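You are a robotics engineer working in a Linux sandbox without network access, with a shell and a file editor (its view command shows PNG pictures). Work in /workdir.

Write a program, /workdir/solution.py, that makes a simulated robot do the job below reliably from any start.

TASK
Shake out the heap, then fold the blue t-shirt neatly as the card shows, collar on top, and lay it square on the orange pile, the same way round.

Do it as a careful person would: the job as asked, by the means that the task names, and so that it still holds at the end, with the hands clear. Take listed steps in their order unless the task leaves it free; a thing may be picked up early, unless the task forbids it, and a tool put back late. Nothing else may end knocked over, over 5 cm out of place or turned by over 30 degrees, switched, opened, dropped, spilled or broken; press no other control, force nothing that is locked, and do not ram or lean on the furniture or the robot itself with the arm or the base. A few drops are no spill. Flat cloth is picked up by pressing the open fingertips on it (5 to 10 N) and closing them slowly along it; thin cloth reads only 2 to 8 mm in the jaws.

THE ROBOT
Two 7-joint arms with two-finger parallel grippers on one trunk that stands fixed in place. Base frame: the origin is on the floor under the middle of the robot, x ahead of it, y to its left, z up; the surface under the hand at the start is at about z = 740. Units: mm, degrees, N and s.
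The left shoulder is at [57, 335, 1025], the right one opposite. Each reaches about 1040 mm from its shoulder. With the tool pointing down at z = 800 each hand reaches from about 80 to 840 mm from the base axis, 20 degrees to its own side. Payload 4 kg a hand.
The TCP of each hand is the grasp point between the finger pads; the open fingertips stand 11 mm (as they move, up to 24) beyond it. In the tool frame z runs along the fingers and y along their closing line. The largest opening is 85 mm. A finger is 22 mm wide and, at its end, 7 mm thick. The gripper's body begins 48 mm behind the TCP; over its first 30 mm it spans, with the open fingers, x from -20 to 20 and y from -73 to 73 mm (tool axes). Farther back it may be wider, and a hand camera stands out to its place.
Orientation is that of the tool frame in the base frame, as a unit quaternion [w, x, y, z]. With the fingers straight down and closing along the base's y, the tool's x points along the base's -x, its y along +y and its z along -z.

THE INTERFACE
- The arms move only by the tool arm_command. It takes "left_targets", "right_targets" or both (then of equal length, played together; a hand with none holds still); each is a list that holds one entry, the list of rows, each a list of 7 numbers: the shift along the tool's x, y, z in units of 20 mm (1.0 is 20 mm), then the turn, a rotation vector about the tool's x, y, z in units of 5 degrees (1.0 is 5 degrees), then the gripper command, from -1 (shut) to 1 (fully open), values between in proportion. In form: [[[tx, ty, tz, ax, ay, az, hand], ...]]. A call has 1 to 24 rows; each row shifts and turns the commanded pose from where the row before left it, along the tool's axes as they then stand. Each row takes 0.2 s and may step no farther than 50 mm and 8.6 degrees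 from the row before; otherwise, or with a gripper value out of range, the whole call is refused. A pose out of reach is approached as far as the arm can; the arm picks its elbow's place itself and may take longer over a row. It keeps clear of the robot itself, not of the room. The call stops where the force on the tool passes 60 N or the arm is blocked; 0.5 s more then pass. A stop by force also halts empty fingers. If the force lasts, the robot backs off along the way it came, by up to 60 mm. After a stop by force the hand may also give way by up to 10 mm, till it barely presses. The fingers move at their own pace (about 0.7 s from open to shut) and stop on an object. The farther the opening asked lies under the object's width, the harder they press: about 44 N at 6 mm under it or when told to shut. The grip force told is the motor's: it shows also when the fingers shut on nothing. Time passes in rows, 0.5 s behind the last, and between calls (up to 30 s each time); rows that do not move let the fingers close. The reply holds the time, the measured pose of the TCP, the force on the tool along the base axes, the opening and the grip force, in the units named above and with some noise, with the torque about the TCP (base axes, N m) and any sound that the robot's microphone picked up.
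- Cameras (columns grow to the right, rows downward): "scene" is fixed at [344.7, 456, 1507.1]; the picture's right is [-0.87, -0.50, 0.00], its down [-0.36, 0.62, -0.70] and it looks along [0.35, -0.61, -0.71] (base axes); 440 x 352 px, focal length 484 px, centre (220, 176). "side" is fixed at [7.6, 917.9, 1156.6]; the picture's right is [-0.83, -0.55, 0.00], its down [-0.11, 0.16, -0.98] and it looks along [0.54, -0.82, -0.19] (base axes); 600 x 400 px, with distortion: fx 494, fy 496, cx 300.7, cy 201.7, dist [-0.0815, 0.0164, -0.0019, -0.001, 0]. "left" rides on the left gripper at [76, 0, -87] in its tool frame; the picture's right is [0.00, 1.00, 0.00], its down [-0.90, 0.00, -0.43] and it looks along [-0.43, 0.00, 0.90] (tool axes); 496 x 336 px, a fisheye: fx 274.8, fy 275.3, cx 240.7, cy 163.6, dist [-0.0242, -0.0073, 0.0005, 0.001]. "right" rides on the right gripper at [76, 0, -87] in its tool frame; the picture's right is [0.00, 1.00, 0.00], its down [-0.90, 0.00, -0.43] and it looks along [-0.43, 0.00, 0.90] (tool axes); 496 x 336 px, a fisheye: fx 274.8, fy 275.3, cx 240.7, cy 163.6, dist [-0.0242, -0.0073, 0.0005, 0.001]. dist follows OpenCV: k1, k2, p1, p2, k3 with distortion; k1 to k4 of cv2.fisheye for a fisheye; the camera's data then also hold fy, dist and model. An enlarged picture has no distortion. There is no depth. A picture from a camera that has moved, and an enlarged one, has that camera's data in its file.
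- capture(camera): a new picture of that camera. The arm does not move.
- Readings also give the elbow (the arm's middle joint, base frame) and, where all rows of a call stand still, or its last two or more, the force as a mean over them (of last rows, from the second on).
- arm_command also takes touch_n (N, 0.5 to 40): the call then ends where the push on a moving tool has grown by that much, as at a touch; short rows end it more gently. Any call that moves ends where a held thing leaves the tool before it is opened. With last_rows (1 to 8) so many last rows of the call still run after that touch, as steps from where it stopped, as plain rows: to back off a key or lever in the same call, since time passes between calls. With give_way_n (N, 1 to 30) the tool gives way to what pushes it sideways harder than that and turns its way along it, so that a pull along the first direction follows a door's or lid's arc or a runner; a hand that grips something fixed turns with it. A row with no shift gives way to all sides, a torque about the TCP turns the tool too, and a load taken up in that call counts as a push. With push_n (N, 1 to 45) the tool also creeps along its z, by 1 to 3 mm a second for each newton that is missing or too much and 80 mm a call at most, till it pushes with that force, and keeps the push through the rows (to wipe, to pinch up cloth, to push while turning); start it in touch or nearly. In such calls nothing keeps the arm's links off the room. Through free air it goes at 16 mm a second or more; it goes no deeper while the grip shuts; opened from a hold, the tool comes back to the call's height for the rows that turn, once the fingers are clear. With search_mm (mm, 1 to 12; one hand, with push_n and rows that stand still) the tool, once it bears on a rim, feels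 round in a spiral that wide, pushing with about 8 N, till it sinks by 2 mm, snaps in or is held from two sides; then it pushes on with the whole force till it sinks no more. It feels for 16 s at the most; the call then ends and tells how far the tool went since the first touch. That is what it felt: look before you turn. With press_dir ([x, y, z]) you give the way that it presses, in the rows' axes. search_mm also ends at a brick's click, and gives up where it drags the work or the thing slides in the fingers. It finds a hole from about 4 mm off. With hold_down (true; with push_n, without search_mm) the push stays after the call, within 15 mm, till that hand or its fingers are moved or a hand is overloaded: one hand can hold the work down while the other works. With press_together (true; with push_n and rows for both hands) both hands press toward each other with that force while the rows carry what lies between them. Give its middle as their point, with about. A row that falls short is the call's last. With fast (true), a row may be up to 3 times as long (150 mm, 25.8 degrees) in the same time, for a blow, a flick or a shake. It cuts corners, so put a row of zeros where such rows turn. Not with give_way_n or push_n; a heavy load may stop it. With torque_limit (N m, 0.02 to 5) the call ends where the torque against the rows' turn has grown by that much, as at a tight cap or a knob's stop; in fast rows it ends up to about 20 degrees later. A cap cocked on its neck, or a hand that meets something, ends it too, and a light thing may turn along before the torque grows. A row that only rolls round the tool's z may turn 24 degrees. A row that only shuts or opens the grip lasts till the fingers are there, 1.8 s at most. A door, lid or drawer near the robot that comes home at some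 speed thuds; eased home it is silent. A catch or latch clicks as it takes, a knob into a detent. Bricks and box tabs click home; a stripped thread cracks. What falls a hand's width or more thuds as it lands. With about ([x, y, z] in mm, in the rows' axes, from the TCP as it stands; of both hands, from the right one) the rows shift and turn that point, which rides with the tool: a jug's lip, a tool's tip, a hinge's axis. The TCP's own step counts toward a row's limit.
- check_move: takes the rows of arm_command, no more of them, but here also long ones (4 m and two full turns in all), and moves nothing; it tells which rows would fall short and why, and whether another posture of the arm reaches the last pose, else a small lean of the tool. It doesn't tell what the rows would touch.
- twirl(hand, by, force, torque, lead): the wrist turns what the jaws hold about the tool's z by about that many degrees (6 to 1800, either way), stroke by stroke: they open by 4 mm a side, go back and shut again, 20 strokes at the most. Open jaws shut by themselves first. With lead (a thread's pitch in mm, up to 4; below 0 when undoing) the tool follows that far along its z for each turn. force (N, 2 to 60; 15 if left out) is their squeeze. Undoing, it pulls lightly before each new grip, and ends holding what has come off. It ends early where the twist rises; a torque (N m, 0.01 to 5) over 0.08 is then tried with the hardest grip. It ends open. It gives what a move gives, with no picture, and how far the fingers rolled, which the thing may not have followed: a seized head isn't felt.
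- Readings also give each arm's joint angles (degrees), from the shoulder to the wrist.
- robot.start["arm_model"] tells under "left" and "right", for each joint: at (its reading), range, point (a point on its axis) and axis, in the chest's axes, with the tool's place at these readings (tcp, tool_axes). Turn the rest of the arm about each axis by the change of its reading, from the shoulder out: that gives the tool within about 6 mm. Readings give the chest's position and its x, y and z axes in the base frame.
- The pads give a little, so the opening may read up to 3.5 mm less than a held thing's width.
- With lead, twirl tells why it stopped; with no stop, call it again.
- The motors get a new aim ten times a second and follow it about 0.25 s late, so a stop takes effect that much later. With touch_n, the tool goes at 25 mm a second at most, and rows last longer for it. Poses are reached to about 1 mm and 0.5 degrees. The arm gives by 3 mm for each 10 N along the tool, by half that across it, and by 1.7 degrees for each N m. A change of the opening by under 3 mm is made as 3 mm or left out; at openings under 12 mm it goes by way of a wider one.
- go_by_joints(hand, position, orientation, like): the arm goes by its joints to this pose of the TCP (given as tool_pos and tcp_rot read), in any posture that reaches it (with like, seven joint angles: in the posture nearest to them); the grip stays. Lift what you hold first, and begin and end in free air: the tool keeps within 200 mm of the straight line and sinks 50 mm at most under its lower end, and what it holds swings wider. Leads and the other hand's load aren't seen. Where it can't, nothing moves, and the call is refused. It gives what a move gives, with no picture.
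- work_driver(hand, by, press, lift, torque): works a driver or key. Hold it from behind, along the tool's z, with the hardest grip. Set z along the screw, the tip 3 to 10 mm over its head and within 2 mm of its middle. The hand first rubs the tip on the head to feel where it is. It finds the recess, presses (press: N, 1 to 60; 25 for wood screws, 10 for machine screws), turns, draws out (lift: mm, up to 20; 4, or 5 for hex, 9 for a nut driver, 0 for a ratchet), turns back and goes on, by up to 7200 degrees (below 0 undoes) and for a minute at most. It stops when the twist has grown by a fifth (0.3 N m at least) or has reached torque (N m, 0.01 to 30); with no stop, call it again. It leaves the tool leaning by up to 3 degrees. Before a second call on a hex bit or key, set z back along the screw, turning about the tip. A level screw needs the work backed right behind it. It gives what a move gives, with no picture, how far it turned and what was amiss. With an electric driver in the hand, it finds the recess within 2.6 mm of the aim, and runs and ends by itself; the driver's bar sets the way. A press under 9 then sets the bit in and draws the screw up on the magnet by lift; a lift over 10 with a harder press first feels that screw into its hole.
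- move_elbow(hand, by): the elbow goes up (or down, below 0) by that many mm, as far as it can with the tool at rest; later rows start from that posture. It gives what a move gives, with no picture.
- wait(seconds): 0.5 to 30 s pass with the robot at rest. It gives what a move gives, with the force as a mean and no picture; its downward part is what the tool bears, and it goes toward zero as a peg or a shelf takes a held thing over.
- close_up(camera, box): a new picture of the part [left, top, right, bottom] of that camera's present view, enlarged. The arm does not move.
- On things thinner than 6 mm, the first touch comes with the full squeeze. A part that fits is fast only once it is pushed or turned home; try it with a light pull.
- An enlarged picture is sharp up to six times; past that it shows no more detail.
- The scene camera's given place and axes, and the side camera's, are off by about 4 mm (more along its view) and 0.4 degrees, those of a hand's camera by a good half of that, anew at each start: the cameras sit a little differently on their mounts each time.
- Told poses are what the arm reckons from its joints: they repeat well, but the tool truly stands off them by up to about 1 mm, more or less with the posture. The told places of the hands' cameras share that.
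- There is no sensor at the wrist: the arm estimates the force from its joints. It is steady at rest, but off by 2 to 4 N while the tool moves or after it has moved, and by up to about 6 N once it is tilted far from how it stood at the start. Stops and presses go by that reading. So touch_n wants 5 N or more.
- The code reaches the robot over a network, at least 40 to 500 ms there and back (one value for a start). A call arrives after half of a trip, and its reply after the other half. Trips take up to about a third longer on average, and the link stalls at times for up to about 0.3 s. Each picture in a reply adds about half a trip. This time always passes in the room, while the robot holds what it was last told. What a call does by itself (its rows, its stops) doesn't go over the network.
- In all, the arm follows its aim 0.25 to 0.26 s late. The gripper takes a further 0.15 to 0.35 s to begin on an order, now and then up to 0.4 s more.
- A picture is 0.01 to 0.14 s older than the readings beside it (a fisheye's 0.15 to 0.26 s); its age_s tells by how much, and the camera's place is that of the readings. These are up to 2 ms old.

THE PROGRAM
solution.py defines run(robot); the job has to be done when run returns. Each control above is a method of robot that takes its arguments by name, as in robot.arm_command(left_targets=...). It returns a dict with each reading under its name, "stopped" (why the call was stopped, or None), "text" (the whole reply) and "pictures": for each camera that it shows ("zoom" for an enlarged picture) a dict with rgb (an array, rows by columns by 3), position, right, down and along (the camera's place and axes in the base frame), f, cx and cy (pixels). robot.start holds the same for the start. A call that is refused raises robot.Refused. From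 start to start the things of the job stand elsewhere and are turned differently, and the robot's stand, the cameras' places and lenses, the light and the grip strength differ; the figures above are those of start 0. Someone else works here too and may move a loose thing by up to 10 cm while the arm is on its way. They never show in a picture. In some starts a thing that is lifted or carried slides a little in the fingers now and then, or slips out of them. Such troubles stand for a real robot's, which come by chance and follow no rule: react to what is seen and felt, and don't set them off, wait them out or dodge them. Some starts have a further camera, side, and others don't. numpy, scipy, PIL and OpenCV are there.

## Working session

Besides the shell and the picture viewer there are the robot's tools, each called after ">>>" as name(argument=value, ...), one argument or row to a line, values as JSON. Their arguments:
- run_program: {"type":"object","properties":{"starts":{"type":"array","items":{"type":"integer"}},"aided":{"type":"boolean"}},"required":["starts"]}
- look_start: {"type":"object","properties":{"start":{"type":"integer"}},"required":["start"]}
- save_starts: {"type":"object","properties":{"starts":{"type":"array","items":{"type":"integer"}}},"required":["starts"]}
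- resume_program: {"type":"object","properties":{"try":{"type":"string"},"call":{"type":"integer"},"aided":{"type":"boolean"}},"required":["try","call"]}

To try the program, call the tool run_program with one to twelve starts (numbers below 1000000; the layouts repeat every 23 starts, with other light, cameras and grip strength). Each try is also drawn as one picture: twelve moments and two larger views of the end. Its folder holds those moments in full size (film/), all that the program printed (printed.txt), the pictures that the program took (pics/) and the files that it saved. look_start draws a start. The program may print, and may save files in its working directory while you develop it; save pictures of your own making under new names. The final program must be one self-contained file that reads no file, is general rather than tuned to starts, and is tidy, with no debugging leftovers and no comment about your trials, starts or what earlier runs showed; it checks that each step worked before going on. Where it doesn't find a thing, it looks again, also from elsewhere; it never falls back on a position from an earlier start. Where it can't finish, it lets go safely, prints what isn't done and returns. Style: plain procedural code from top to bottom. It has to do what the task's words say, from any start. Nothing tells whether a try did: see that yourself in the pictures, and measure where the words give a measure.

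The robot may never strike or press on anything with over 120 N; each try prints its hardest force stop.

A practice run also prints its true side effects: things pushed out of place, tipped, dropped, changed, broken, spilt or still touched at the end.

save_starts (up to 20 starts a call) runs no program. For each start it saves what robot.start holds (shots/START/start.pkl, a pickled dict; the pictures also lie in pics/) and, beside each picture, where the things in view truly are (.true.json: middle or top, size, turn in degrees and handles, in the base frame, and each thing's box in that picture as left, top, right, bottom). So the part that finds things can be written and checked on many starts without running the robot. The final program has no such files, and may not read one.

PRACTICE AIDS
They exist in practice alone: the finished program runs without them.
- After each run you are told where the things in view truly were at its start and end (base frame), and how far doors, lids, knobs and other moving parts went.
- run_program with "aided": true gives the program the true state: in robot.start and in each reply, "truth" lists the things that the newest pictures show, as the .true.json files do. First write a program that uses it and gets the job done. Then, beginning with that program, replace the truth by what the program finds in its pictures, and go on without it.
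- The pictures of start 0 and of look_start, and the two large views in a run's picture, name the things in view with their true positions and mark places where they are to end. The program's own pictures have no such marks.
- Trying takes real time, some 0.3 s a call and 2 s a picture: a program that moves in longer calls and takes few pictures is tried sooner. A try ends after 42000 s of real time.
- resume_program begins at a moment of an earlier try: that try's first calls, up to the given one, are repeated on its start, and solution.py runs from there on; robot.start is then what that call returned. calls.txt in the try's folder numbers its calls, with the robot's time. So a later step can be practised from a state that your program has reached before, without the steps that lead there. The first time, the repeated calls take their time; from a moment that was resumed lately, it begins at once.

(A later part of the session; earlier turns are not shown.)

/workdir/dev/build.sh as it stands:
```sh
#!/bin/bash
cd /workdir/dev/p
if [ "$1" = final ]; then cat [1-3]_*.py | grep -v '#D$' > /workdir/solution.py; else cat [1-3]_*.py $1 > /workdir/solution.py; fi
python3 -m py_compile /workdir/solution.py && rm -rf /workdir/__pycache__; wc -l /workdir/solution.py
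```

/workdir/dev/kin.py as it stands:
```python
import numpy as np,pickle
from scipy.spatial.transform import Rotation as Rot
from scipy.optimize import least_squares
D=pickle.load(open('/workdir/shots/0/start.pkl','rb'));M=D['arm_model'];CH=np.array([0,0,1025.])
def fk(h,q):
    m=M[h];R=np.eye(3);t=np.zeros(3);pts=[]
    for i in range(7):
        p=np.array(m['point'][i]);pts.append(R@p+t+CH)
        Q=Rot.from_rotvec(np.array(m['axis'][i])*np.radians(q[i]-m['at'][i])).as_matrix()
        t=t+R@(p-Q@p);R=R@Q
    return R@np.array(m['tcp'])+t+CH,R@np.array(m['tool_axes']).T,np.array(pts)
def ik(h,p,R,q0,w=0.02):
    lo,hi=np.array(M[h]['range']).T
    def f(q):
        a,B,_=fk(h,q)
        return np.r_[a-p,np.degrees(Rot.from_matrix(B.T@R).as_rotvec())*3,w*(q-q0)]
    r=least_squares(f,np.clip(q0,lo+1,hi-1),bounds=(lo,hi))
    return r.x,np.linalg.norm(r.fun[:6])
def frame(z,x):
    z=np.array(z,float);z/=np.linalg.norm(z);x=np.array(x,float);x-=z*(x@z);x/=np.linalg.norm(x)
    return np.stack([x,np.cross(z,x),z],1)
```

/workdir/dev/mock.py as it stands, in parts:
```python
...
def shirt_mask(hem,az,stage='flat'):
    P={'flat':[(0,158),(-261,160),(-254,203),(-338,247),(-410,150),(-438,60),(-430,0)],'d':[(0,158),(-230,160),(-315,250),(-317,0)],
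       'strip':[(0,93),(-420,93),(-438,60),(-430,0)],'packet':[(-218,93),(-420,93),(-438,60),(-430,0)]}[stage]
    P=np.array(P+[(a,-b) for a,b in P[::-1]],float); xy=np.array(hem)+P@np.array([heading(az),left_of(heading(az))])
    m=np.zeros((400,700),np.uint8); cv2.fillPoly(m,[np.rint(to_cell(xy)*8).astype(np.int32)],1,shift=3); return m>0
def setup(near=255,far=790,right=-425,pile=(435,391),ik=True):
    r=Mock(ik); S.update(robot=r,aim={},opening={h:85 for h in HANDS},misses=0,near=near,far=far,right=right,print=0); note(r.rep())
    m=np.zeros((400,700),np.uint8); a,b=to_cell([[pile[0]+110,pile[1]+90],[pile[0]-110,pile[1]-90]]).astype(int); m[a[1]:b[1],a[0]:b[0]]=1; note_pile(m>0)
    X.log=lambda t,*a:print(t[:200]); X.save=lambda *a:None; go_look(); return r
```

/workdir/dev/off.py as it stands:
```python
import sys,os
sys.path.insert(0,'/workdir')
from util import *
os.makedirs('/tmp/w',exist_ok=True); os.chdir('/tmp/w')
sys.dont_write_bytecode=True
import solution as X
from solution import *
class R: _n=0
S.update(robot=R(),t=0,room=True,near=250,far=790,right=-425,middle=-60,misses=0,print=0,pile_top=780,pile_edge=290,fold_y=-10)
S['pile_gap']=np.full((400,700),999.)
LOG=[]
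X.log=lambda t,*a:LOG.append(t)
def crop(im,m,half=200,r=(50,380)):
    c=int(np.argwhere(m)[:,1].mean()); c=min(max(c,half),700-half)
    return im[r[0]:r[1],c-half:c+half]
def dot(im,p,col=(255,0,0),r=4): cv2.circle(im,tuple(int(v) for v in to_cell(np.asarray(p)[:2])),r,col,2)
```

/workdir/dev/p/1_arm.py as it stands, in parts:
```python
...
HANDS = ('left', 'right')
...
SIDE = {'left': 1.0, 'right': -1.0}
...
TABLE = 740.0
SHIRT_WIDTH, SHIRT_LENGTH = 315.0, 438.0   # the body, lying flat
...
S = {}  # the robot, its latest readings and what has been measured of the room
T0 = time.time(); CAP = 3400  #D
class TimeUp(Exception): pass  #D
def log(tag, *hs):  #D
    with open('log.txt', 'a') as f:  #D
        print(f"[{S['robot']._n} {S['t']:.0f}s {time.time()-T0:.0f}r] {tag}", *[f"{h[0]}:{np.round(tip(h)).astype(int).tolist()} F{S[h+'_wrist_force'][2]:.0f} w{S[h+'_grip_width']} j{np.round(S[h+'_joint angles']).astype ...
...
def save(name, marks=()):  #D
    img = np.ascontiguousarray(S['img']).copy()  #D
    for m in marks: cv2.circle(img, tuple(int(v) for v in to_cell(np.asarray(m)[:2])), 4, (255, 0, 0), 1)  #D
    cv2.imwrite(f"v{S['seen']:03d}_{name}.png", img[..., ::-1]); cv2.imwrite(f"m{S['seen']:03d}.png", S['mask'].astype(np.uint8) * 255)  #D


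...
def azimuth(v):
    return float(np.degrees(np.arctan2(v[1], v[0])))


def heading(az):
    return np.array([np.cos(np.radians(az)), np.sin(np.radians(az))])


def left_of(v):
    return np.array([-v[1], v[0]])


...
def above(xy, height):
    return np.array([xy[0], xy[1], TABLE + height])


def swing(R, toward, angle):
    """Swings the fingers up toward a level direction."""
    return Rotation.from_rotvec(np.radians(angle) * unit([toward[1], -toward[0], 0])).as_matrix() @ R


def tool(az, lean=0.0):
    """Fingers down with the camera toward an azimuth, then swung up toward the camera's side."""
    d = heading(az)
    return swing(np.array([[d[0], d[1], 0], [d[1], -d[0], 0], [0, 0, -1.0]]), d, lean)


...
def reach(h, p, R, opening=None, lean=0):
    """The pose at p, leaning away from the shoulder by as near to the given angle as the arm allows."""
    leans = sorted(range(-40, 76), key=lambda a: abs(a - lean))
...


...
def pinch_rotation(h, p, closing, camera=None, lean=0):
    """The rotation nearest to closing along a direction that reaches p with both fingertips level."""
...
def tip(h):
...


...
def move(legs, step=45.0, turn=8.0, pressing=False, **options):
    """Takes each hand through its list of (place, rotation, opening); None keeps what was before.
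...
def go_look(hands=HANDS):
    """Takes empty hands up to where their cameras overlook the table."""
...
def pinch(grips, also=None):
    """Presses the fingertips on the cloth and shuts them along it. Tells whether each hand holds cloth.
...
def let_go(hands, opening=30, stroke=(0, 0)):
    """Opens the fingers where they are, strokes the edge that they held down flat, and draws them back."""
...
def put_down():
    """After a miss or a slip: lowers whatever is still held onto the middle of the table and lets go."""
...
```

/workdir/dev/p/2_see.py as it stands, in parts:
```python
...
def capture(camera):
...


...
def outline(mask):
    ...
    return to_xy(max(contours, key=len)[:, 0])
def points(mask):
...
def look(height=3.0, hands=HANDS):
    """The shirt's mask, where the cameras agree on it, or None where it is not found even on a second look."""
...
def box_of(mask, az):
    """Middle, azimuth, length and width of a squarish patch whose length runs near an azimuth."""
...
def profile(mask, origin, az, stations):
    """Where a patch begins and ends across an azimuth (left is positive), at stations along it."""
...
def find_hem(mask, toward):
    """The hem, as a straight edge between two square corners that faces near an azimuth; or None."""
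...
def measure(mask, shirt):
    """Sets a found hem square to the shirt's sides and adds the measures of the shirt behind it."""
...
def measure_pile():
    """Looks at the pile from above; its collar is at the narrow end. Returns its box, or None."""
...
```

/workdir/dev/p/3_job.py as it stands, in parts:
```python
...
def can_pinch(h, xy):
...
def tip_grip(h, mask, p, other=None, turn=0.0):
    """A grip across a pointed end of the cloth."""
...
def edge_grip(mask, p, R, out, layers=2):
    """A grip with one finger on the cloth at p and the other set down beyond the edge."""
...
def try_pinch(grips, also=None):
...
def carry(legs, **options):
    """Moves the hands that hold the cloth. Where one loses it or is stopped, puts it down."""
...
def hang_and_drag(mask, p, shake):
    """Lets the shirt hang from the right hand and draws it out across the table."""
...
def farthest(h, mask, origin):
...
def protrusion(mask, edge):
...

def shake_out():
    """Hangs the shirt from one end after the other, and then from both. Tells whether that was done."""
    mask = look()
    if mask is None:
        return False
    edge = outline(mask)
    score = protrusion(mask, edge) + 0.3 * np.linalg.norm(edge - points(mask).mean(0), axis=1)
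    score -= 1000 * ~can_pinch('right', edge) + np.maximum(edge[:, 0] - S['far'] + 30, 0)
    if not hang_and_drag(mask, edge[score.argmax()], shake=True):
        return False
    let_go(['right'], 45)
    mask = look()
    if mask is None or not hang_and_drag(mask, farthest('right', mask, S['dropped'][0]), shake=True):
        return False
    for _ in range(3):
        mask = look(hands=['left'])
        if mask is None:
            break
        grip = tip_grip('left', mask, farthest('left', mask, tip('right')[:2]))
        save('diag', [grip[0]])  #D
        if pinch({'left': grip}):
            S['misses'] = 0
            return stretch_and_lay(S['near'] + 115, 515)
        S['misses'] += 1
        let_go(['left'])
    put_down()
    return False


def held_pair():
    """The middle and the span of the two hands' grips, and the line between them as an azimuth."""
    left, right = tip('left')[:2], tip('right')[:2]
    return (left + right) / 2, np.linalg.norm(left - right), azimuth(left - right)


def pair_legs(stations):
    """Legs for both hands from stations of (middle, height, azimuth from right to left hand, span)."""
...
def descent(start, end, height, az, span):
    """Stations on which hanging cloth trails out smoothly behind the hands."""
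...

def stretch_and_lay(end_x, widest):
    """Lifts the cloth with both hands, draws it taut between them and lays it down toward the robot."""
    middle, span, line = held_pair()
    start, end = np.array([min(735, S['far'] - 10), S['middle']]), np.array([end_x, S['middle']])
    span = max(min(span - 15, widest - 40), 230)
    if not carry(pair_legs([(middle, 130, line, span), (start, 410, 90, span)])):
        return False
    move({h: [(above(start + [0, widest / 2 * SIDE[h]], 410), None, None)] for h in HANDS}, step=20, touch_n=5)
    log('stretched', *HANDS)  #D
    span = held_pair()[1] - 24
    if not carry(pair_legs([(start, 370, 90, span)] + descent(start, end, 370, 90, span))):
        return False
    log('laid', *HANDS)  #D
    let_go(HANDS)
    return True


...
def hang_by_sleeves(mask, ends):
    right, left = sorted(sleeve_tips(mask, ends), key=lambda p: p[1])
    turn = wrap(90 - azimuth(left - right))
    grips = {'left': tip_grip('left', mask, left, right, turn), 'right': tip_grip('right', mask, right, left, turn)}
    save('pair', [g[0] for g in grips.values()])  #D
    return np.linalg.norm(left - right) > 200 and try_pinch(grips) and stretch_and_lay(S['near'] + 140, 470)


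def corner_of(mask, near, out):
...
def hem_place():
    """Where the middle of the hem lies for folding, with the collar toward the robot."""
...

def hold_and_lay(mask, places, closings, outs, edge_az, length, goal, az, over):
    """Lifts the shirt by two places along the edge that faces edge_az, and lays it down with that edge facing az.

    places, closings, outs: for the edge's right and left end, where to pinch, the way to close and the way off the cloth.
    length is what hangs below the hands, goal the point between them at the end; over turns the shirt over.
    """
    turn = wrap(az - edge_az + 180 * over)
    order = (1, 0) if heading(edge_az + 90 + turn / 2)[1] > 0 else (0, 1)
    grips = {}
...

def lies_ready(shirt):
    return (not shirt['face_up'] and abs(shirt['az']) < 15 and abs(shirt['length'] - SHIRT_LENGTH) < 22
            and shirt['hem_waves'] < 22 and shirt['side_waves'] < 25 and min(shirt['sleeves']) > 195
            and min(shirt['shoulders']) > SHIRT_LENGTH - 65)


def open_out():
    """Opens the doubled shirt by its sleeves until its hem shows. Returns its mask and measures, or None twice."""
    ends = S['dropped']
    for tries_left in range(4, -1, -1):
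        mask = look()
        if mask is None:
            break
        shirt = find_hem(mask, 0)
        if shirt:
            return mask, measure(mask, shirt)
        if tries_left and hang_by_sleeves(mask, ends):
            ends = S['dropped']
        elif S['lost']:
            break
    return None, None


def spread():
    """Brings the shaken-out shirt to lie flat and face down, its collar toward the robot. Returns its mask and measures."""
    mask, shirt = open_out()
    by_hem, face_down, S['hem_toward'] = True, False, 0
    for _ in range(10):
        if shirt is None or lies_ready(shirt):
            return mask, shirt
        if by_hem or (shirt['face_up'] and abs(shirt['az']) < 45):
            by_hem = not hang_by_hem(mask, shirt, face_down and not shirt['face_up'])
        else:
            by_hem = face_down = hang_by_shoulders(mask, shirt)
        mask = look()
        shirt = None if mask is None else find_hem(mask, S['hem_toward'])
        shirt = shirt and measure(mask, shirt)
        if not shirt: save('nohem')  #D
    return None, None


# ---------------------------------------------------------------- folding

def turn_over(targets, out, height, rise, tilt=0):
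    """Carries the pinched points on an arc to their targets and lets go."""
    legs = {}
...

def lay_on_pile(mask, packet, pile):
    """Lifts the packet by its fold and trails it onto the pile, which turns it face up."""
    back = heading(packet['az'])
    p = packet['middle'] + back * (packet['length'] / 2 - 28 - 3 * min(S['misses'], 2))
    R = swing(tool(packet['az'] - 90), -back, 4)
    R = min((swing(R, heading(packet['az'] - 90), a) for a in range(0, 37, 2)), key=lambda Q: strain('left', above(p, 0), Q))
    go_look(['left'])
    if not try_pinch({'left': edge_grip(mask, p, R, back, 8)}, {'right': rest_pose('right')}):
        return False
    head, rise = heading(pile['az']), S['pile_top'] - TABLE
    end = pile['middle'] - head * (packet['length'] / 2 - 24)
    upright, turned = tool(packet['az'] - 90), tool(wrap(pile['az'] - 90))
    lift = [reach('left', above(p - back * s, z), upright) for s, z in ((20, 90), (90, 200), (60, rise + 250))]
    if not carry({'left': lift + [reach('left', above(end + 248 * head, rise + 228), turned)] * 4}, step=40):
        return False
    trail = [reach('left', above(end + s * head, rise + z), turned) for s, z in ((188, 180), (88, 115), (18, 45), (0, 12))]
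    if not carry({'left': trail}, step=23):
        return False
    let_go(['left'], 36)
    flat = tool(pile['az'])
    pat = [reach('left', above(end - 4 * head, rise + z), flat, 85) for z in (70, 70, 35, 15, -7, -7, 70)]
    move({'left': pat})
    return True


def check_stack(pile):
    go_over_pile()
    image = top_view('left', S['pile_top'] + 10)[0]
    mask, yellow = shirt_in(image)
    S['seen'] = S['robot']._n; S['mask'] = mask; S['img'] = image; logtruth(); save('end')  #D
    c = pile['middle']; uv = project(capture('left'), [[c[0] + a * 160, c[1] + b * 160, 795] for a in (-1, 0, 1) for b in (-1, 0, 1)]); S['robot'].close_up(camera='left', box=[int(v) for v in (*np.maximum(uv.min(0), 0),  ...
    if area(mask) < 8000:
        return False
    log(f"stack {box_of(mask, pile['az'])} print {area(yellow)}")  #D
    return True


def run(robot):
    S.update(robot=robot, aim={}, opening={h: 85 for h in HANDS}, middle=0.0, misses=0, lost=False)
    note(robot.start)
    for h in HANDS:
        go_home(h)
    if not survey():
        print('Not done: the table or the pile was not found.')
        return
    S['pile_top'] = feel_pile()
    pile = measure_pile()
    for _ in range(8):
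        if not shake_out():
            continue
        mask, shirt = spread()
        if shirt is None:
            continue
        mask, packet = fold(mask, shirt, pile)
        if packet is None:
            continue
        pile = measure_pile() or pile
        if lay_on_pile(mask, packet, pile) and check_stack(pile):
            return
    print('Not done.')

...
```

View /tmp/a.png

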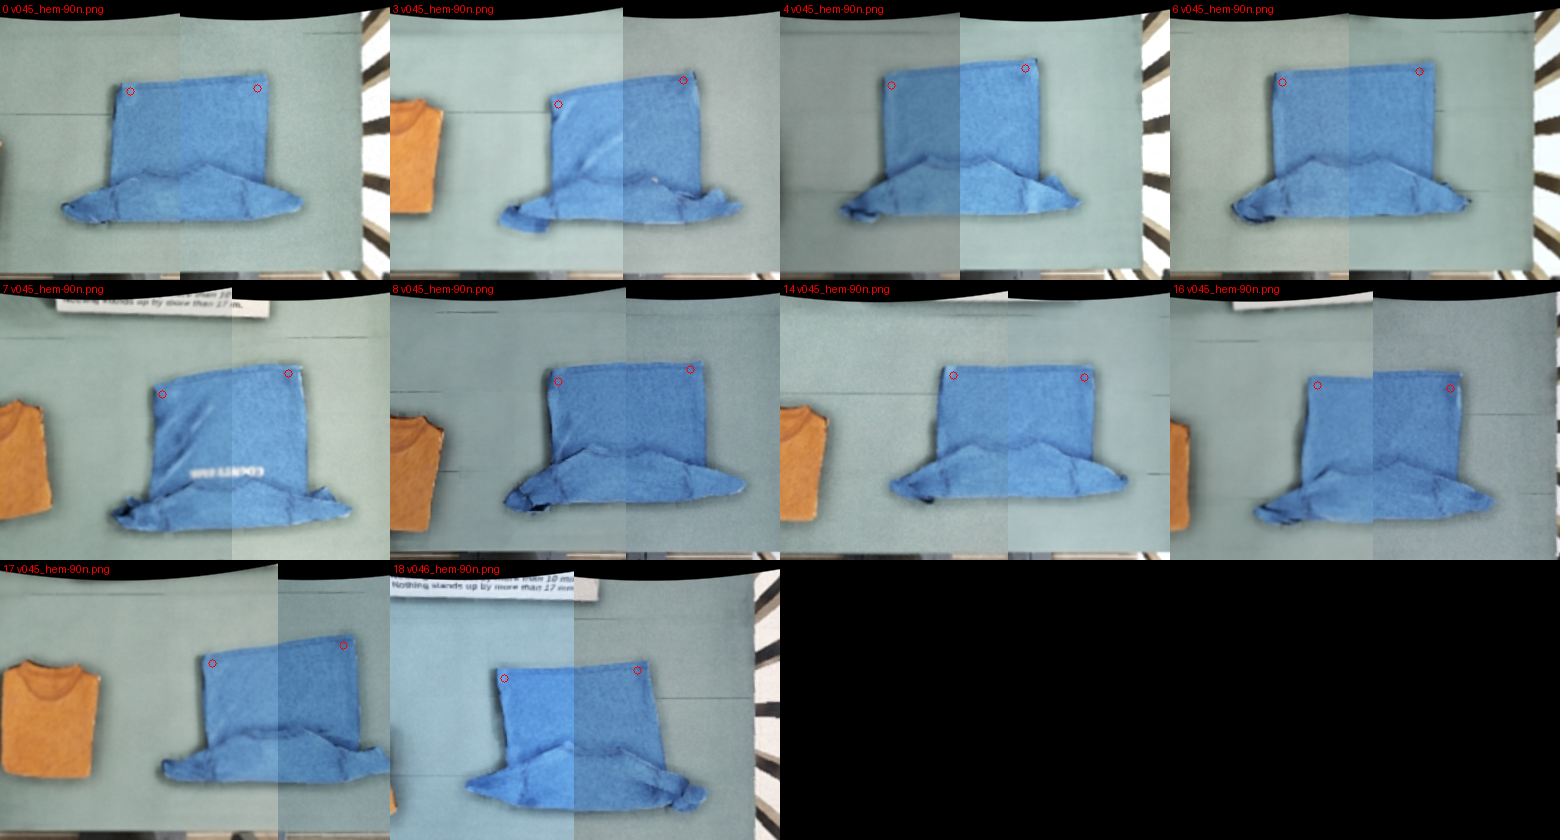

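```bash
cd /workdir/dev; cp -r p p_v19; python3 - <<'E'
import re
s=open('p/3_job.py').read()
def cut(s,a,b,new):
    i=s.index(a); j=s.index(b,i) if b else len(s)
    return s[:i]+new+s[j:]
s=cut(s,'def shake_out():','def held_pair','''def loose_end(mask):
    """The part of a heap that stands out most."""
    edge = outline(mask)
    score = protrusion(mask, edge) + 0.3 * np.linalg.norm(edge - points(mask).mean(0), axis=1)
    score -= 1000 * ~can_pinch('right', edge) + np.maximum(edge[:, 0] - S['far'] + 30, 0)
    return edge[score.argmax()]


def shake_out(sleeve=None):
    """Hangs the shirt from one end after the other, or from a known sleeve, and then from two opposite ends."""
    hangs = 3 if sleeve is None else 1
    for count in range(hangs):
        if count:
            let_go(['right'], 45)
        mask = look()
        if mask is None:
            return False
        end = farthest('right', mask, S['dropped'][0]) if count else loose_end(mask) if sleeve is None else sleeve
        if not hang_and_drag(mask, end, shake=count < 2):
            return False
    for _ in range(3):
        mask = look(hands=['left'])
        if mask is None:
            break
        grip = tip_grip('left', mask, farthest('left', mask, tip('right')[:2]))
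        save('diag', [grip[0]])  #D
        if pinch({'left': grip}):
            S['misses'] = 0
            return stretch_and_lay(np.array([S['near'] + 115, S['middle']]), 515)
        S['misses'] += 1
        let_go(['left'])
    put_down()
    return False


''')
s=s.replace('def stretch_and_lay(end_x, widest):','def stretch_and_lay(end, widest):')
s=s.replace("""    start, end = np.array([min(735, S['far'] - 10), S['middle']]), np.array([end_x, S['middle']])
""","""    start = np.array([min(735, S['far'] - 10), end[1]])
""")
s=s.replace("stretch_and_lay(S['near'] + 140, 470)","stretch_and_lay(hem_place() - [320, 0], 470)")
s=cut(s,'def hold_and_lay(','def lies_ready','''def open_flap(mask, shirt):
    """Raises the hem until the shoulders, which lie folded back on the body, fall open, and lays it down again."""
    back, side = heading(shirt['az']), left_of(heading(shirt['az']))
    inset = 17 + 4 * min(S['misses'], 3)
    outs = {h: back + SIDE[h] * side for h in HANDS}
    places = {h: corner_of(mask, shirt['hem'] + SIDE[h] * side * SHIRT_WIDTH / 2, outs[h]) - inset * outs[h] for h in HANDS}
    grips = {h: edge_grip(mask, places[h], pinch_rotation(h, places[h], side), outs[h]) for h in HANDS}
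    save('flap', [g[0] for g in grips.values()])  #D
    if not all(can_pinch(h, places[h]) for h in HANDS) or not try_pinch(grips):
        return False
    middle, span, line = held_pair()
    span = min(span + 6, SHIRT_WIDTH - 22)
    beyond, extra = 50, 20
    beyond, extra = [(40, 35), (80, 0), (50, 15)][S['variant'] % 3]; log(f'beyond {beyond} extra {extra}')  #D
    hinge, height = shirt['hem'] - shirt['length'] * back, shirt['length'] - inset + extra
    stations = [(middle + ahead * (hinge - middle), up * height, line, span) for ahead, up in ((0.15, 0.3), (0.55, 0.66))]
    stations += [(hinge - s * back, height, 90, span) for s in (20, beyond, beyond, beyond, -20)]
    if not carry(pair_legs(stations + descent(stations[-1][0], hem_place() - [inset + 8, 0], height, 90, span))):
        return False
    log('laid', *HANDS)  #D
    let_go(HANDS)
    return True


''')
s=cut(s,'def lies_ready','def open_out','''def lies_ready(shirt):
    return (not shirt['face_up'] and abs(shirt['az']) < 15 and abs(shirt['length'] - SHIRT_LENGTH) < 30
            and shirt['hem_waves'] < 22 and shirt['side_waves'] < 45 and min(shirt['sleeves']) > 195)


def sleeve_tip(mask, shirt, side):
    edge = outline(mask)
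    return edge[np.argmax(edge @ (side * left_of(heading(shirt['az'])) - 0.3 * heading(shirt['az'])))]


''')
s=cut(s,'def spread():','# ---------------------------------------------------------------- folding','''def spread():
    """Brings the shirt to lie flat and face down, its collar toward the robot. Returns its mask and measures."""
    sleeve = None
    for _ in range(8):
        shaken, sleeve = shake_out(sleeve), None
        mask, shirt = open_out() if shaken else (None, None)
        for _ in range(3):
            if shirt is None or shirt['length'] > SHIRT_LENGTH - 30:
                break
            open_flap(mask, shirt)
            mask = look()
            shirt = None if mask is None else find_hem(mask, 0)
            shirt = shirt and measure(mask, shirt)
            save('opened')  #D
        if shirt and lies_ready(shirt):
            return mask, shirt
        if shirt:
            sleeve = sleeve_tip(mask, shirt, 1 if shirt['face_up'] else -1)
    return None, None


''')
s=cut(s,'def lay_on_pile(','def check_stack','''def lay_on_pile(mask, packet, pile):
    """Lifts the packet by the corners of one end and trails it onto the pile, which turns it face up."""
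    end = 1
    end = [1, -1][S['variant'] % 2]; log(f'end {end}')  #D
    az, inset, span = packet['az'], 28 + 3 * min(S['misses'], 2), packet['width'] - 56
    out, side = end * heading(az), left_of(heading(az))
    grips = {}
    for h, R in (('left', tool(az + 70, -12)), ('right', tool(az + 85, 25))):
        p = packet['middle'] + SIDE[h] * span / 2 * side
        p = p + (profile(mask, p, azimuth(out) - 90, [0])[1][0] - inset) * out
        grips[h] = edge_grip(mask, p, swing(R, -out, 3), out, 8)
    save('carry', [g[0] for g in grips.values()])  #D
    go_look()
    if not try_pinch(grips):
        return False
    middle, span, line = held_pair()
    trail, rise = end * heading(pile['az']), S['pile_top'] - TABLE
    goal = pile['middle'] - trail * (packet['length'] / 2 - inset + 4)

    def legs(stations):
        return {h: [reach(h, above(p + SIDE[h] * (span + 4) / 2 * heading(a + 90), z), tool(a + camera, lean)) for p, z, a in stations]
                for h, camera, lean in (('left', 70, -12), ('right', 85, 25))}

    lift = [(middle - s * out, z, az) for s, z in ((20, 70), (80, 150), (130, rise + 235))]
    if not carry(legs(lift + [(goal + 225 * trail, rise + 225, pile['az'])] * 3), step=40):
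        return False
    log('over', *HANDS); capture('scene')  #D
    steps = ((185, 180), (88, 112), (18, 45), (0, 14))
    if not carry(legs([(goal + s * trail, rise + z, pile['az']) for s, z in steps]), step=23):
        return False
    log('down', *HANDS)  #D
    let_go(HANDS, 36, -14 * trail)
    move({h: [(tip(h) + [0, 0, 60], None, None)] for h in HANDS})
    go_look(['right'])
    return True


''')
s=s.replace("""        if not shake_out():
            continue
        mask, shirt = spread()
""","""        mask, shirt = spread()
""")
s=s.replace("""    pile = measure_pile()
    for _""","""    pile = measure_pile()
    S['variant'] = int(pile['middle'][0] + pile['middle'][1]) // 3  #D
    for _""")
open('p/3_job.py','w').write(s)
E
./build.sh; grep -h "] pile" ../runs/01[789]_*/log.txt | sed 's/.*array(\[//; s/np.float64//g' | awk '{printf "%d %d %s\n",$1,$2,$4}' | sort -u | head -50; ls ../shots | tr '\n' ' '
```

```text
1020 /workdir/solution.py
384 0 'az':
385 395 (17.18207005376098),
385 395 (17.186268328668376),
398 343 (1.5838100486489566),
404 345 (1.3555259062190714),
404 345 (1.4861996303309297),
411 398 (-0.29944929518350705),
415 346 (2.6742219573655746),
415 347 (2.5309899280561012),
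420 346 (8.580954524436834),
424 0 'az':
425 0 'az':
433 395 (-3.4049520653859133),
434 395 (-3.4406352535508518),
434 395 (-3.727175641856036),
436 340 (1.4044549135385296),
441 300 (-5.043971095503082),
442 294 (9.003704145262333),
443 0 'az':
443 294 (9.049250907458514),
449 401 (1.8462576519896743),
450 401 'az':
452 397 (1.6645468965482166),
453 399 (7.099232880034208),
454 296 (1.0065560794161854),
454 397 (-12.438754037371723),
454 399 (7.13369998528907),
482 401 (-19.593403341561157),
483 199 (-3.2630272724515237),
483 199 (-3.3338615659999675),
483 200 (-3.3555200870782755),
483 200 (-3.40745904884065),
483 401 (-19.360103253650806),
491 293 (-3.68414165616133),
492 292 (-3.7716481065711775),
492 293 (-3.847473411952052),
496 397 (5.291620615866918),
0 1 10 11 12 13 14 15 16 17 18 19 2 3 4 5 6 7 8 9 
```

```bash
cd /workdir/dev; python3 - <<'E' 2>&1 | cut -c1-230
from mock import *
for near,far,right,pl,paz in ((255,790,-425,(483,401),-19.5),(255,790,-425,(385,395),17),(255,790,-620,(483,200),-3),(306,830,-425,(496,397),5)):
  for v in (0,1):
    print('==',pl,paz,v)
    r=setup(near,far,right,pl); S['variant']=v; S['pile_top']=780
    hem=hem_place(); m=shirt_mask(hem,0,'packet'); pk=box_of(m,0)
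    lay_on_pile(m,pk,dict(middle=np.array(pl,float),az=paz,length=220,width=180))
E
```

```text
== (483, 401) -19.5 0
  call 1 rows 3 t1 l[445,162,1290] j[15,12,-20,49,12,108,-29] r[445,-218,1290] j[6,9,-18,53,8,106,-20] gap 380 j6min 106 j7max 29 
end 1
  call 2 rows 21 t6 l[496,69,766] j[17,49,-10,92,-9,42,-87] r[493,-76,766] j[-4,51,-31,104,-1,23,70] gap 189 j6min 23 j7max 90 
pinch
  call 3 rows 23 t12 l[640,422,1028] j[-14,51,-4,33,-5,106,-40] r[586,280,1025] j[40,54,-21,36,11,61,15] gap 197 j6min 24 j7max 100 
over
  call 4 rows 16 t15 l[427,497,817] j[-31,38,-4,101,-3,52,-21] r[375,357,816] j[60,58,-12,63,16,36,-10] gap 199 j6min 36 j7max 39 
down
  call 5 rows 7 t18 l[420,508,860] j[-32,33,-4,100,-3,58,-20] r[355,346,855] j[61,53,-12,66,16,37,-11] gap 199 j6min 36 j7max 21 
  call 6 rows 2 t19 l[420,508,920] j[-32,28,-4,95,-3,68,-20] r[355,346,915] j[61,49,-13,62,15,45,-10] gap 225 j6min 41 j7max 20 
  call 7 rows 18 t23 r[445,-218,1290] j[26,8,9,54,3,106,-16] gap 225 j6min 49 j7max 44 
== (483, 401) -19.5 1
  call 1 rows 3 t1 l[445,162,1290] j[15,12,-20,49,12,108,-29] r[445,-218,1290] j[6,9,-18,53,8,106,-20] gap 380 j6min 106 j7max 29 
end -1
  call 2 rows 21 t6 l[330,69,766] j[25,37,-14,126,-7,12,-100] r[329,-76,765] j[0,45,-37,139,-21,-14,82] gap 194 j6min -18 j7max 101 
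pinch
  call 3 rows 23 t12 l[378,514,1028] j[-33,18,0,90,-3,84,-16] r[325,375,1027] j[67,48,-9,43,10,65,-9] gap 195 j6min 2 j7max 99 
over
  call 4 rows 16 t15 l[590,439,817] j[-17,51,-2,71,-6,67,-33] r[537,300,816] j[45,64,-14,50,8,43,12] gap 199 j6min 43 j7max 33 
down
  call 5 rows 7 t18 l[608,441,860] j[-16,51,-2,64,-6,75,-34] r[543,279,855] j[43,59,-15,52,8,45,13] gap 199 j6min 43 j7max 34 
  call 6 rows 2 t19 l[608,441,920] j[-16,47,-2,59,-6,84,-35] r[543,279,915] j[43,56,-15,47,8,53,13] gap 225 j6min 49 j7max 35 
  call 7 rows 18 t23 r[445,-218,1290] j[27,8,10,54,3,106,-16] gap 225 j6min 58 j7max 42 
== (385, 395) 17 0
  call 1 rows 3 t1 l[445,161,1290] j[15,13,-20,48,12,108,-29] r[445,-219,1290] j[6,9,-18,53,8,106,-20] gap 380 j6min 106 j7max 29 
end 1
  call 2 rows 21 t6 l[496,69,766] j[17,49,-10,92,-9,42,-87] r[493,-76,766] j[-4,51,-31,104,-1,23,70] gap 189 j6min 23 j7max 90 
pinch
  call 3 rows 24 t12 l[499,505,1028] j[-23,28,9,75,-14,85,-53] r[536,356,1023] j[38,59,-34,35,7,55,55] gap 197 j6min 24 j7max 100 
over
  call 4 rows 16 t16 l[283,439,817] j[-33,23,6,135,-22,32,-29] r[324,296,816] j[45,55,-28,76,10,34,36] gap 199 j6min 32 j7max 53 
down
  call 5 rows 7 t18 l[270,444,860] j[-33,16,8,133,-17,41,-32] r[315,274,855] j[44,49,-29,80,9,36,36] gap 199 j6min 31 j7max 36 
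  call 6 rows 2 t19 l[270,444,920] j[-32,7,9,127,-12,55,-38] r[315,274,915] j[43,45,-30,76,7,43,35] gap 225 j6min 39 j7max 38 
  call 7 rows 22 t24 r[445,-219,1290] j[27,8,10,54,3,106,-16] gap 225 j6min 47 j7max 41 
== (385, 395) 17 1
  call 1 rows 3 t1 l[445,161,1290] j[15,13,-20,48,12,108,-29] r[445,-219,1290] j[6,9,-18,53,8,106,-20] gap 380 j6min 106 j7max 29 
end -1
  call 2 rows 21 t6 l[330,69,766] j[25,37,-14,126,-7,12,-100] r[329,-76,765] j[0,45,-37,139,-21,-14,82] gap 194 j6min -18 j7max 101 
pinch
  call 3 rows 22 t11 l[233,423,1028] j[-20,-9,19,119,-6,78,-47] r[274,280,1027] j[49,36,-27,68,2,57,33] gap 195 j6min 2 j7max 99 
over
  call 4 rows 16 t15 l[448,489,817] j[-21,37,14,104,-24,49,-37] r[488,345,815] j[44,72,-26,35,4,57,52] gap 199 j6min 49 j7max 52 
down
  call 5 rows 7 t17 l[462,502,860] j[-20,34,15,99,-22,57,-40] r[504,330,854] j[42,69,-26,33,4,61,53] gap 202 j6min 49 j7max 53 
  call 6 rows 2 t18 l[462,502,920] j[-19,29,17,94,-19,66,-43] r[504,330,914] j[43,67,-26,26,4,70,52] gap 230 j6min 62 j7max 52 
  call 7 rows 22 t24 r[445,-219,1290] j[28,8,12,54,2,106,-16] gap 230 j6min 63 j7max 51 
== (483, 200) -3 0
  call 1 rows 5 t2 l[445,63,1290] j[31,22,-20,35,19,114,-40] r[445,-317,1290] j[-7,6,-11,56,2,105,-3] gap 380 j6min 105 j7max 40 
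end 1
  call 2 rows 21 t7 l[496,-119,766] j[34,59,-11,67,-5,53,-107] r[493,-264,766] j[-23,47,-21,107,-17,33,106] gap 189 j6min 33 j7max 108 
pinch
  call 3 rows 23 t12 l[627,264,1028] j[-2,42,-7,50,-7,92,-70] r[617,116,1027] j[23,49,-22,42,-1,73,47] gap 197 j6min 34 j7max 122 
over
  call 4 rows 16 t16 l[403,276,817] j[-8,30,-10,120,-11,36,-59] r[392,128,816] j[32,42,-21,104,-2,16,38] gap 199 j6min 16 j7max 69 
down
  call 5 rows 7 t18 l[392,285,860] j[-10,24,-10,119,-10,43,-58] r[376,111,855] j[31,36,-23,107,-3,19,38] gap 199 j6min 15 j7max 59 
  call 6 rows 2 t19 l[392,285,920] j[-10,17,-10,114,-10,54,-60] r[376,111,915] j[30,29,-24,103,-4,29,37] gap 225 j6min 24 j7max 60 
  call 7 rows 18 t23 r[445,-317,1290] j[15,5,16,57,-1,105,0] gap 225 j6min 34 j7max 37 
== (483, 200) -3 1
  call 1 rows 5 t2 l[445,63,1290] j[31,22,-20,35,19,114,-40] r[445,-317,1290] j[-7,6,-11,56,2,105,-3] gap 380 j6min 105 j7max 40 
end -1
  call 2 rows 22 t7 l[330,-119,766] j[48,45,-10,100,-1,27,-124] r[329,-264,765] j[-42,45,-37,142,-7,0,107] gap 194 j6min -2 j7max 151 BAD [('r', 14, 3), ('r', 15, 3), ('r', 16, 3), ('r', 17, 3)]
pinch
  call 3 rows 22 t12 l[350,279,1028] j[-4,3,-2,108,-11,74,-62] r[339,130,1027] j[23,23,-40,93,6,46,20] gap 197 j6min 12 j7max 122 
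over
  call 4 rows 16 t16 l[574,267,817] j[-1,45,-2,85,-12,55,-60] r[564,119,816] j[17,57,-34,74,15,37,39] gap 199 j6min 37 j7max 62 
down
  call 5 rows 7 t18 l[592,274,860] j[-1,44,-1,78,-11,63,-61] r[575,100,855] j[14,54,-36,73,14,42,41] gap 199 j6min 37 j7max 61 
  call 6 rows 2 t19 l[592,274,920] j[-1,40,-1,74,-11,71,-63] r[575,100,915] j[14,50,-37,69,12,50,40] gap 225 j6min 46 j7max 63 
  call 7 rows 18 t23 r[445,-317,1290] j[1,5,-2,57,1,105,-2] gap 225 j6min 52 j7max 40 
== (496, 397) 5 0
  call 1 rows 3 t1 l[445,161,1290] j[15,13,-20,49,12,108,-29] r[445,-219,1290] j[6,9,-18,53,8,106,-20] gap 380 j6min 106 j7max 29 
end 1
  call 2 rows 21 t6 l[545,69,766] j[16,53,-9,81,-8,49,-87] r[542,-76,766] j[-5,54,-32,94,2,30,69] gap 189 j6min 30 j7max 89 
pinch
  call 3 rows 24 t12 l[630,481,1028] j[-20,48,0,38,-10,101,-56] r[635,326,1021] j[33,61,-32,34,6,47,52] gap 197 j6min 30 j7max 97 
over
  call 4 rows 16 t16 l[406,461,817] j[-30,33,-2,112,-11,44,-39] r[416,313,816] j[45,59,-24,63,9,39,30] gap 199 j6min 39 j7max 55 
down
  call 5 rows 7 t18 l[394,468,860] j[-31,28,-2,111,-10,50,-38] r[402,294,855] j[44,54,-25,68,9,40,29] gap 199 j6min 38 j7max 39 
  call 6 rows 2 t19 l[394,468,920] j[-31,22,-1,106,-9,61,-40] r[402,294,915] j[44,50,-25,64,8,48,29] gap 225 j6min 44 j7max 40 
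  call 7 rows 20 t24 r[445,-219,1290] j[27,8,10,54,3,106,-16] gap 225 j6min 52 j7max 42 
== (496, 397) 5 1
  call 1 rows 3 t1 l[445,161,1290] j[15,13,-20,49,12,108,-29] r[445,-219,1290] j[6,9,-18,53,8,106,-20] gap 380 j6min 106 j7max 29 
end -1
  call 2 rows 21 t6 l[379,69,766] j[22,39,-13,118,-7,19,-95] r[380,-76,765] j[-1,44,-33,130,-13,-4,78] gap 194 j6min -8 j7max 97 
pinch
  call 3 rows 22 t11 l[353,456,1028] j[-27,9,5,101,-9,79,-40] r[363,308,1027] j[50,43,-23,54,5,62,25] gap 196 j6min 6 j7max 95 
over
  call 4 rows 16 t15 l[577,476,817] j[-20,49,3,77,-13,63,-46] r[585,325,814] j[38,73,-25,34,5,48,48] gap 199 j6min 48 j7max 48 
down
  call 5 rows 7 t17 l[593,486,860] j[-20,48,3,70,-13,71,-47] r[596,304,851] j[36,69,-26,36,4,51,49] gap 210 j6min 48 j7max 49 
  call 6 rows 2 t18 l[593,486,920] j[-20,44,4,65,-12,79,-49] r[596,304,911] j[37,67,-26,31,4,58,48] gap 241 j6min 54 j7max 49 
  call 7 rows 21 t23 r[445,-219,1290] j[28,8,11,54,2,106,-16] gap 241 j6min 56 j7max 47 
```

```bash
cd /workdir/dev; python3 - <<'E'
s=open('p/3_job.py').read()
s=s.replace("""    for h, R in (('left', tool(az + 70, -12)), ('right', tool(az + 85, 25))):
""","""    leans = (-12, 25) if end > 0 else (-28, 4)
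    for h, R in (('left', tool(az + 70, leans[0])), ('right', tool(az + 85, leans[1]))):
""")
s=s.replace("(('left', 70, -12), ('right', 85, 25))}","(('left', 70, leans[0]), ('right', 85, leans[1]))}")
open('p/3_job.py','w').write(s)
E
./build.sh; python3 - <<'E' 2>&1 | cut -c1-230
from mock import *
for near,far,right,pl,paz in ((255,790,-425,(483,401),-19.5),(255,790,-620,(483,200),-3)):
  for v in (1,):
    print('==',pl,paz,v)
    r=setup(near,far,right,pl); S['variant']=v; S['pile_top']=780
    hem=hem_place(); m=shirt_mask(hem,0,'packet'); pk=box_of(m,0)
    lay_on_pile(m,pk,dict(middle=np.array(pl,float),az=paz,length=220,width=180))
    go_look()
    hem=hem_place()-[55,0]; m=shirt_mask(hem,0,'d'); sh=measure(m,find_hem(m,0)); sh['length']=285
    open_flap(m,sh)
E
```

```text
1021 /workdir/solution.py
== (483, 401) -19.5 1
  call 1 rows 3 t1 l[445,162,1290] j[15,12,-20,49,12,108,-29] r[445,-218,1290] j[6,9,-18,53,8,106,-20] gap 380 j6min 106 j7max 29 
end -1
  call 2 rows 21 t6 l[333,75,765] j[0,44,-29,128,-40,11,-51] r[330,-68,765] j[32,36,-16,125,31,17,11] gap 184 j6min 6 j7max 65 
pinch
  call 3 rows 24 t12 l[382,519,1026] j[-39,30,-5,76,-5,100,-16] r[326,376,1027] j[63,52,-24,35,22,73,-11] gap 186 j6min 22 j7max 81 
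over
  call 4 rows 16 t16 l[594,444,815] j[-22,64,-5,50,-10,91,-30] r[538,303,817] j[47,70,-23,34,23,61,5] gap 212 j6min 61 j7max 30 
down
  call 5 rows 7 t18 l[619,455,853] j[-21,67,-5,35,-10,102,-32] r[544,288,858] j[45,66,-24,35,23,64,7] gap 212 j6min 61 j7max 32 
  call 6 rows 2 t19 l[619,455,913] j[-21,65,-5,29,-10,110,-34] r[544,288,918] j[47,65,-24,27,22,73,8] gap 245 j6min 68 j7max 34 
  call 7 rows 17 t23 r[445,-218,1290] j[14,8,-7,53,6,106,-19] gap 248 j6min 74 j7max 47 
  call 8 rows 15 t27 l[445,162,1290] j[12,13,-25,49,14,109,-30] r[445,-218,1290] j[14,8,-7,53,6,106,-19] gap 380 j6min 70 j7max 35 
hem misfit 2.7 az 0.0
measure hem=[682.0, -0.0] az=0.0 misfit=3.0 length=316.0 hem_waves=0.0 side_waves=12.0 shoulders=[316.0, 316.0] sleeves=[250.0, 250.0] face_up=False
  call 9 rows 20 t31 l[665,141,763] j[10,62,-18,61,18,60,-28] r[665,-141,763] j[15,60,-5,61,5,59,-20] gap 282 j6min 58 j7max 30 
pinch
beyond 80 extra 0
  call 10 rows 4 t33 l[598,144,869] j[8,46,-20,74,16,63,-30] r[598,-144,869] j[16,44,-6,74,5,62,-22] gap 284 j6min 60 j7max 30 
  call 11 rows 24 t38 l[711,144,774] j[9,64,-18,53,18,61,-25] r[711,-144,774] j[14,63,-5,53,5,60,-18] gap 288 j6min 60 j7max 38 
laid
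  call 12 rows 7 t40 l[709,145,817] j[9,60,-18,52,17,66,-24] r[709,-145,817] j[14,59,-5,53,5,64,-18] gap 292 j6min 60 j7max 25 
== (483, 200) -3 1
  call 1 rows 5 t2 l[445,63,1290] j[31,22,-20,35,19,114,-40] r[445,-317,1290] j[-7,6,-11,56,2,105,-3] gap 380 j6min 105 j7max 40 
end -1
  call 2 rows 22 t7 l[333,-113,765] j[28,48,-25,108,-23,14,-91] r[330,-256,765] j[6,31,-8,141,14,3,59] gap 184 j6min 0 j7max 95 
pinch
  call 3 rows 22 t12 l[352,285,1026] j[-22,11,-9,105,-21,82,-48] r[340,139,1029] j[44,33,-25,67,13,78,14] gap 186 j6min 16 j7max 104 
over
  call 4 rows 16 t16 l[577,273,815] j[-12,53,-8,76,-19,67,-51] r[565,127,818] j[34,63,-21,48,18,69,33] gap 188 j6min 67 j7max 51 
down
  call 5 rows 7 t18 l[598,290,853] j[-13,52,-7,68,-19,75,-52] r[579,123,861] j[33,62,-22,41,17,76,35] gap 188 j6min 67 j7max 52 
  call 6 rows 2 t19 l[598,290,913] j[-13,48,-7,64,-19,83,-55] r[579,123,921] j[34,60,-22,34,17,85,36] gap 211 j6min 79 j7max 55 
  call 7 rows 18 t23 r[445,-317,1290] j[6,5,5,57,0,105,-1] gap 215 j6min 74 j7max 37 
  call 8 rows 16 t27 l[445,63,1290] j[31,22,-21,35,20,114,-41] r[445,-317,1290] j[6,5,5,57,0,105,-1] gap 380 j6min 72 j7max 57 
hem misfit 2.7 az 0.0
measure hem=[682.0, -188.0] az=0.0 misfit=3.0 length=316.0 hem_waves=0.0 side_waves=12.0 shoulders=[316.0, 316.0] sleeves=[250.0, 250.0] face_up=False
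  call 9 rows 20 t32 l[664,-47,763] j[28,73,-18,33,19,74,-38] r[665,-329,763] j[2,56,4,70,-5,54,3] gap 282 j6min 54 j7max 44 
pinch
beyond 80 extra 0
  call 10 rows 4 t33 l[598,-44,869] j[28,58,-20,48,17,77,-43] r[598,-332,869] j[2,40,5,82,-4,58,3] gap 284 j6min 55 j7max 43 
  call 11 rows 24 t39 l[710,-42,774] j[25,72,-18,34,19,66,-36] r[711,-332,774] j[2,59,4,62,-5,55,3] gap 288 j6min 55 j7max 65 
laid
  call 12 rows 7 t41 l[704,-39,816] j[25,68,-19,35,19,69,-36] r[708,-332,817] j[2,55,4,61,-4,60,3] gap 296 j6min 55 j7max 36 
```

```bash
cd /workdir/dev; sed -i 's/CAP = 3400/CAP = 3600/' p/1_arm.py; ./build.sh
```

```text
1021 /workdir/solution.py
```

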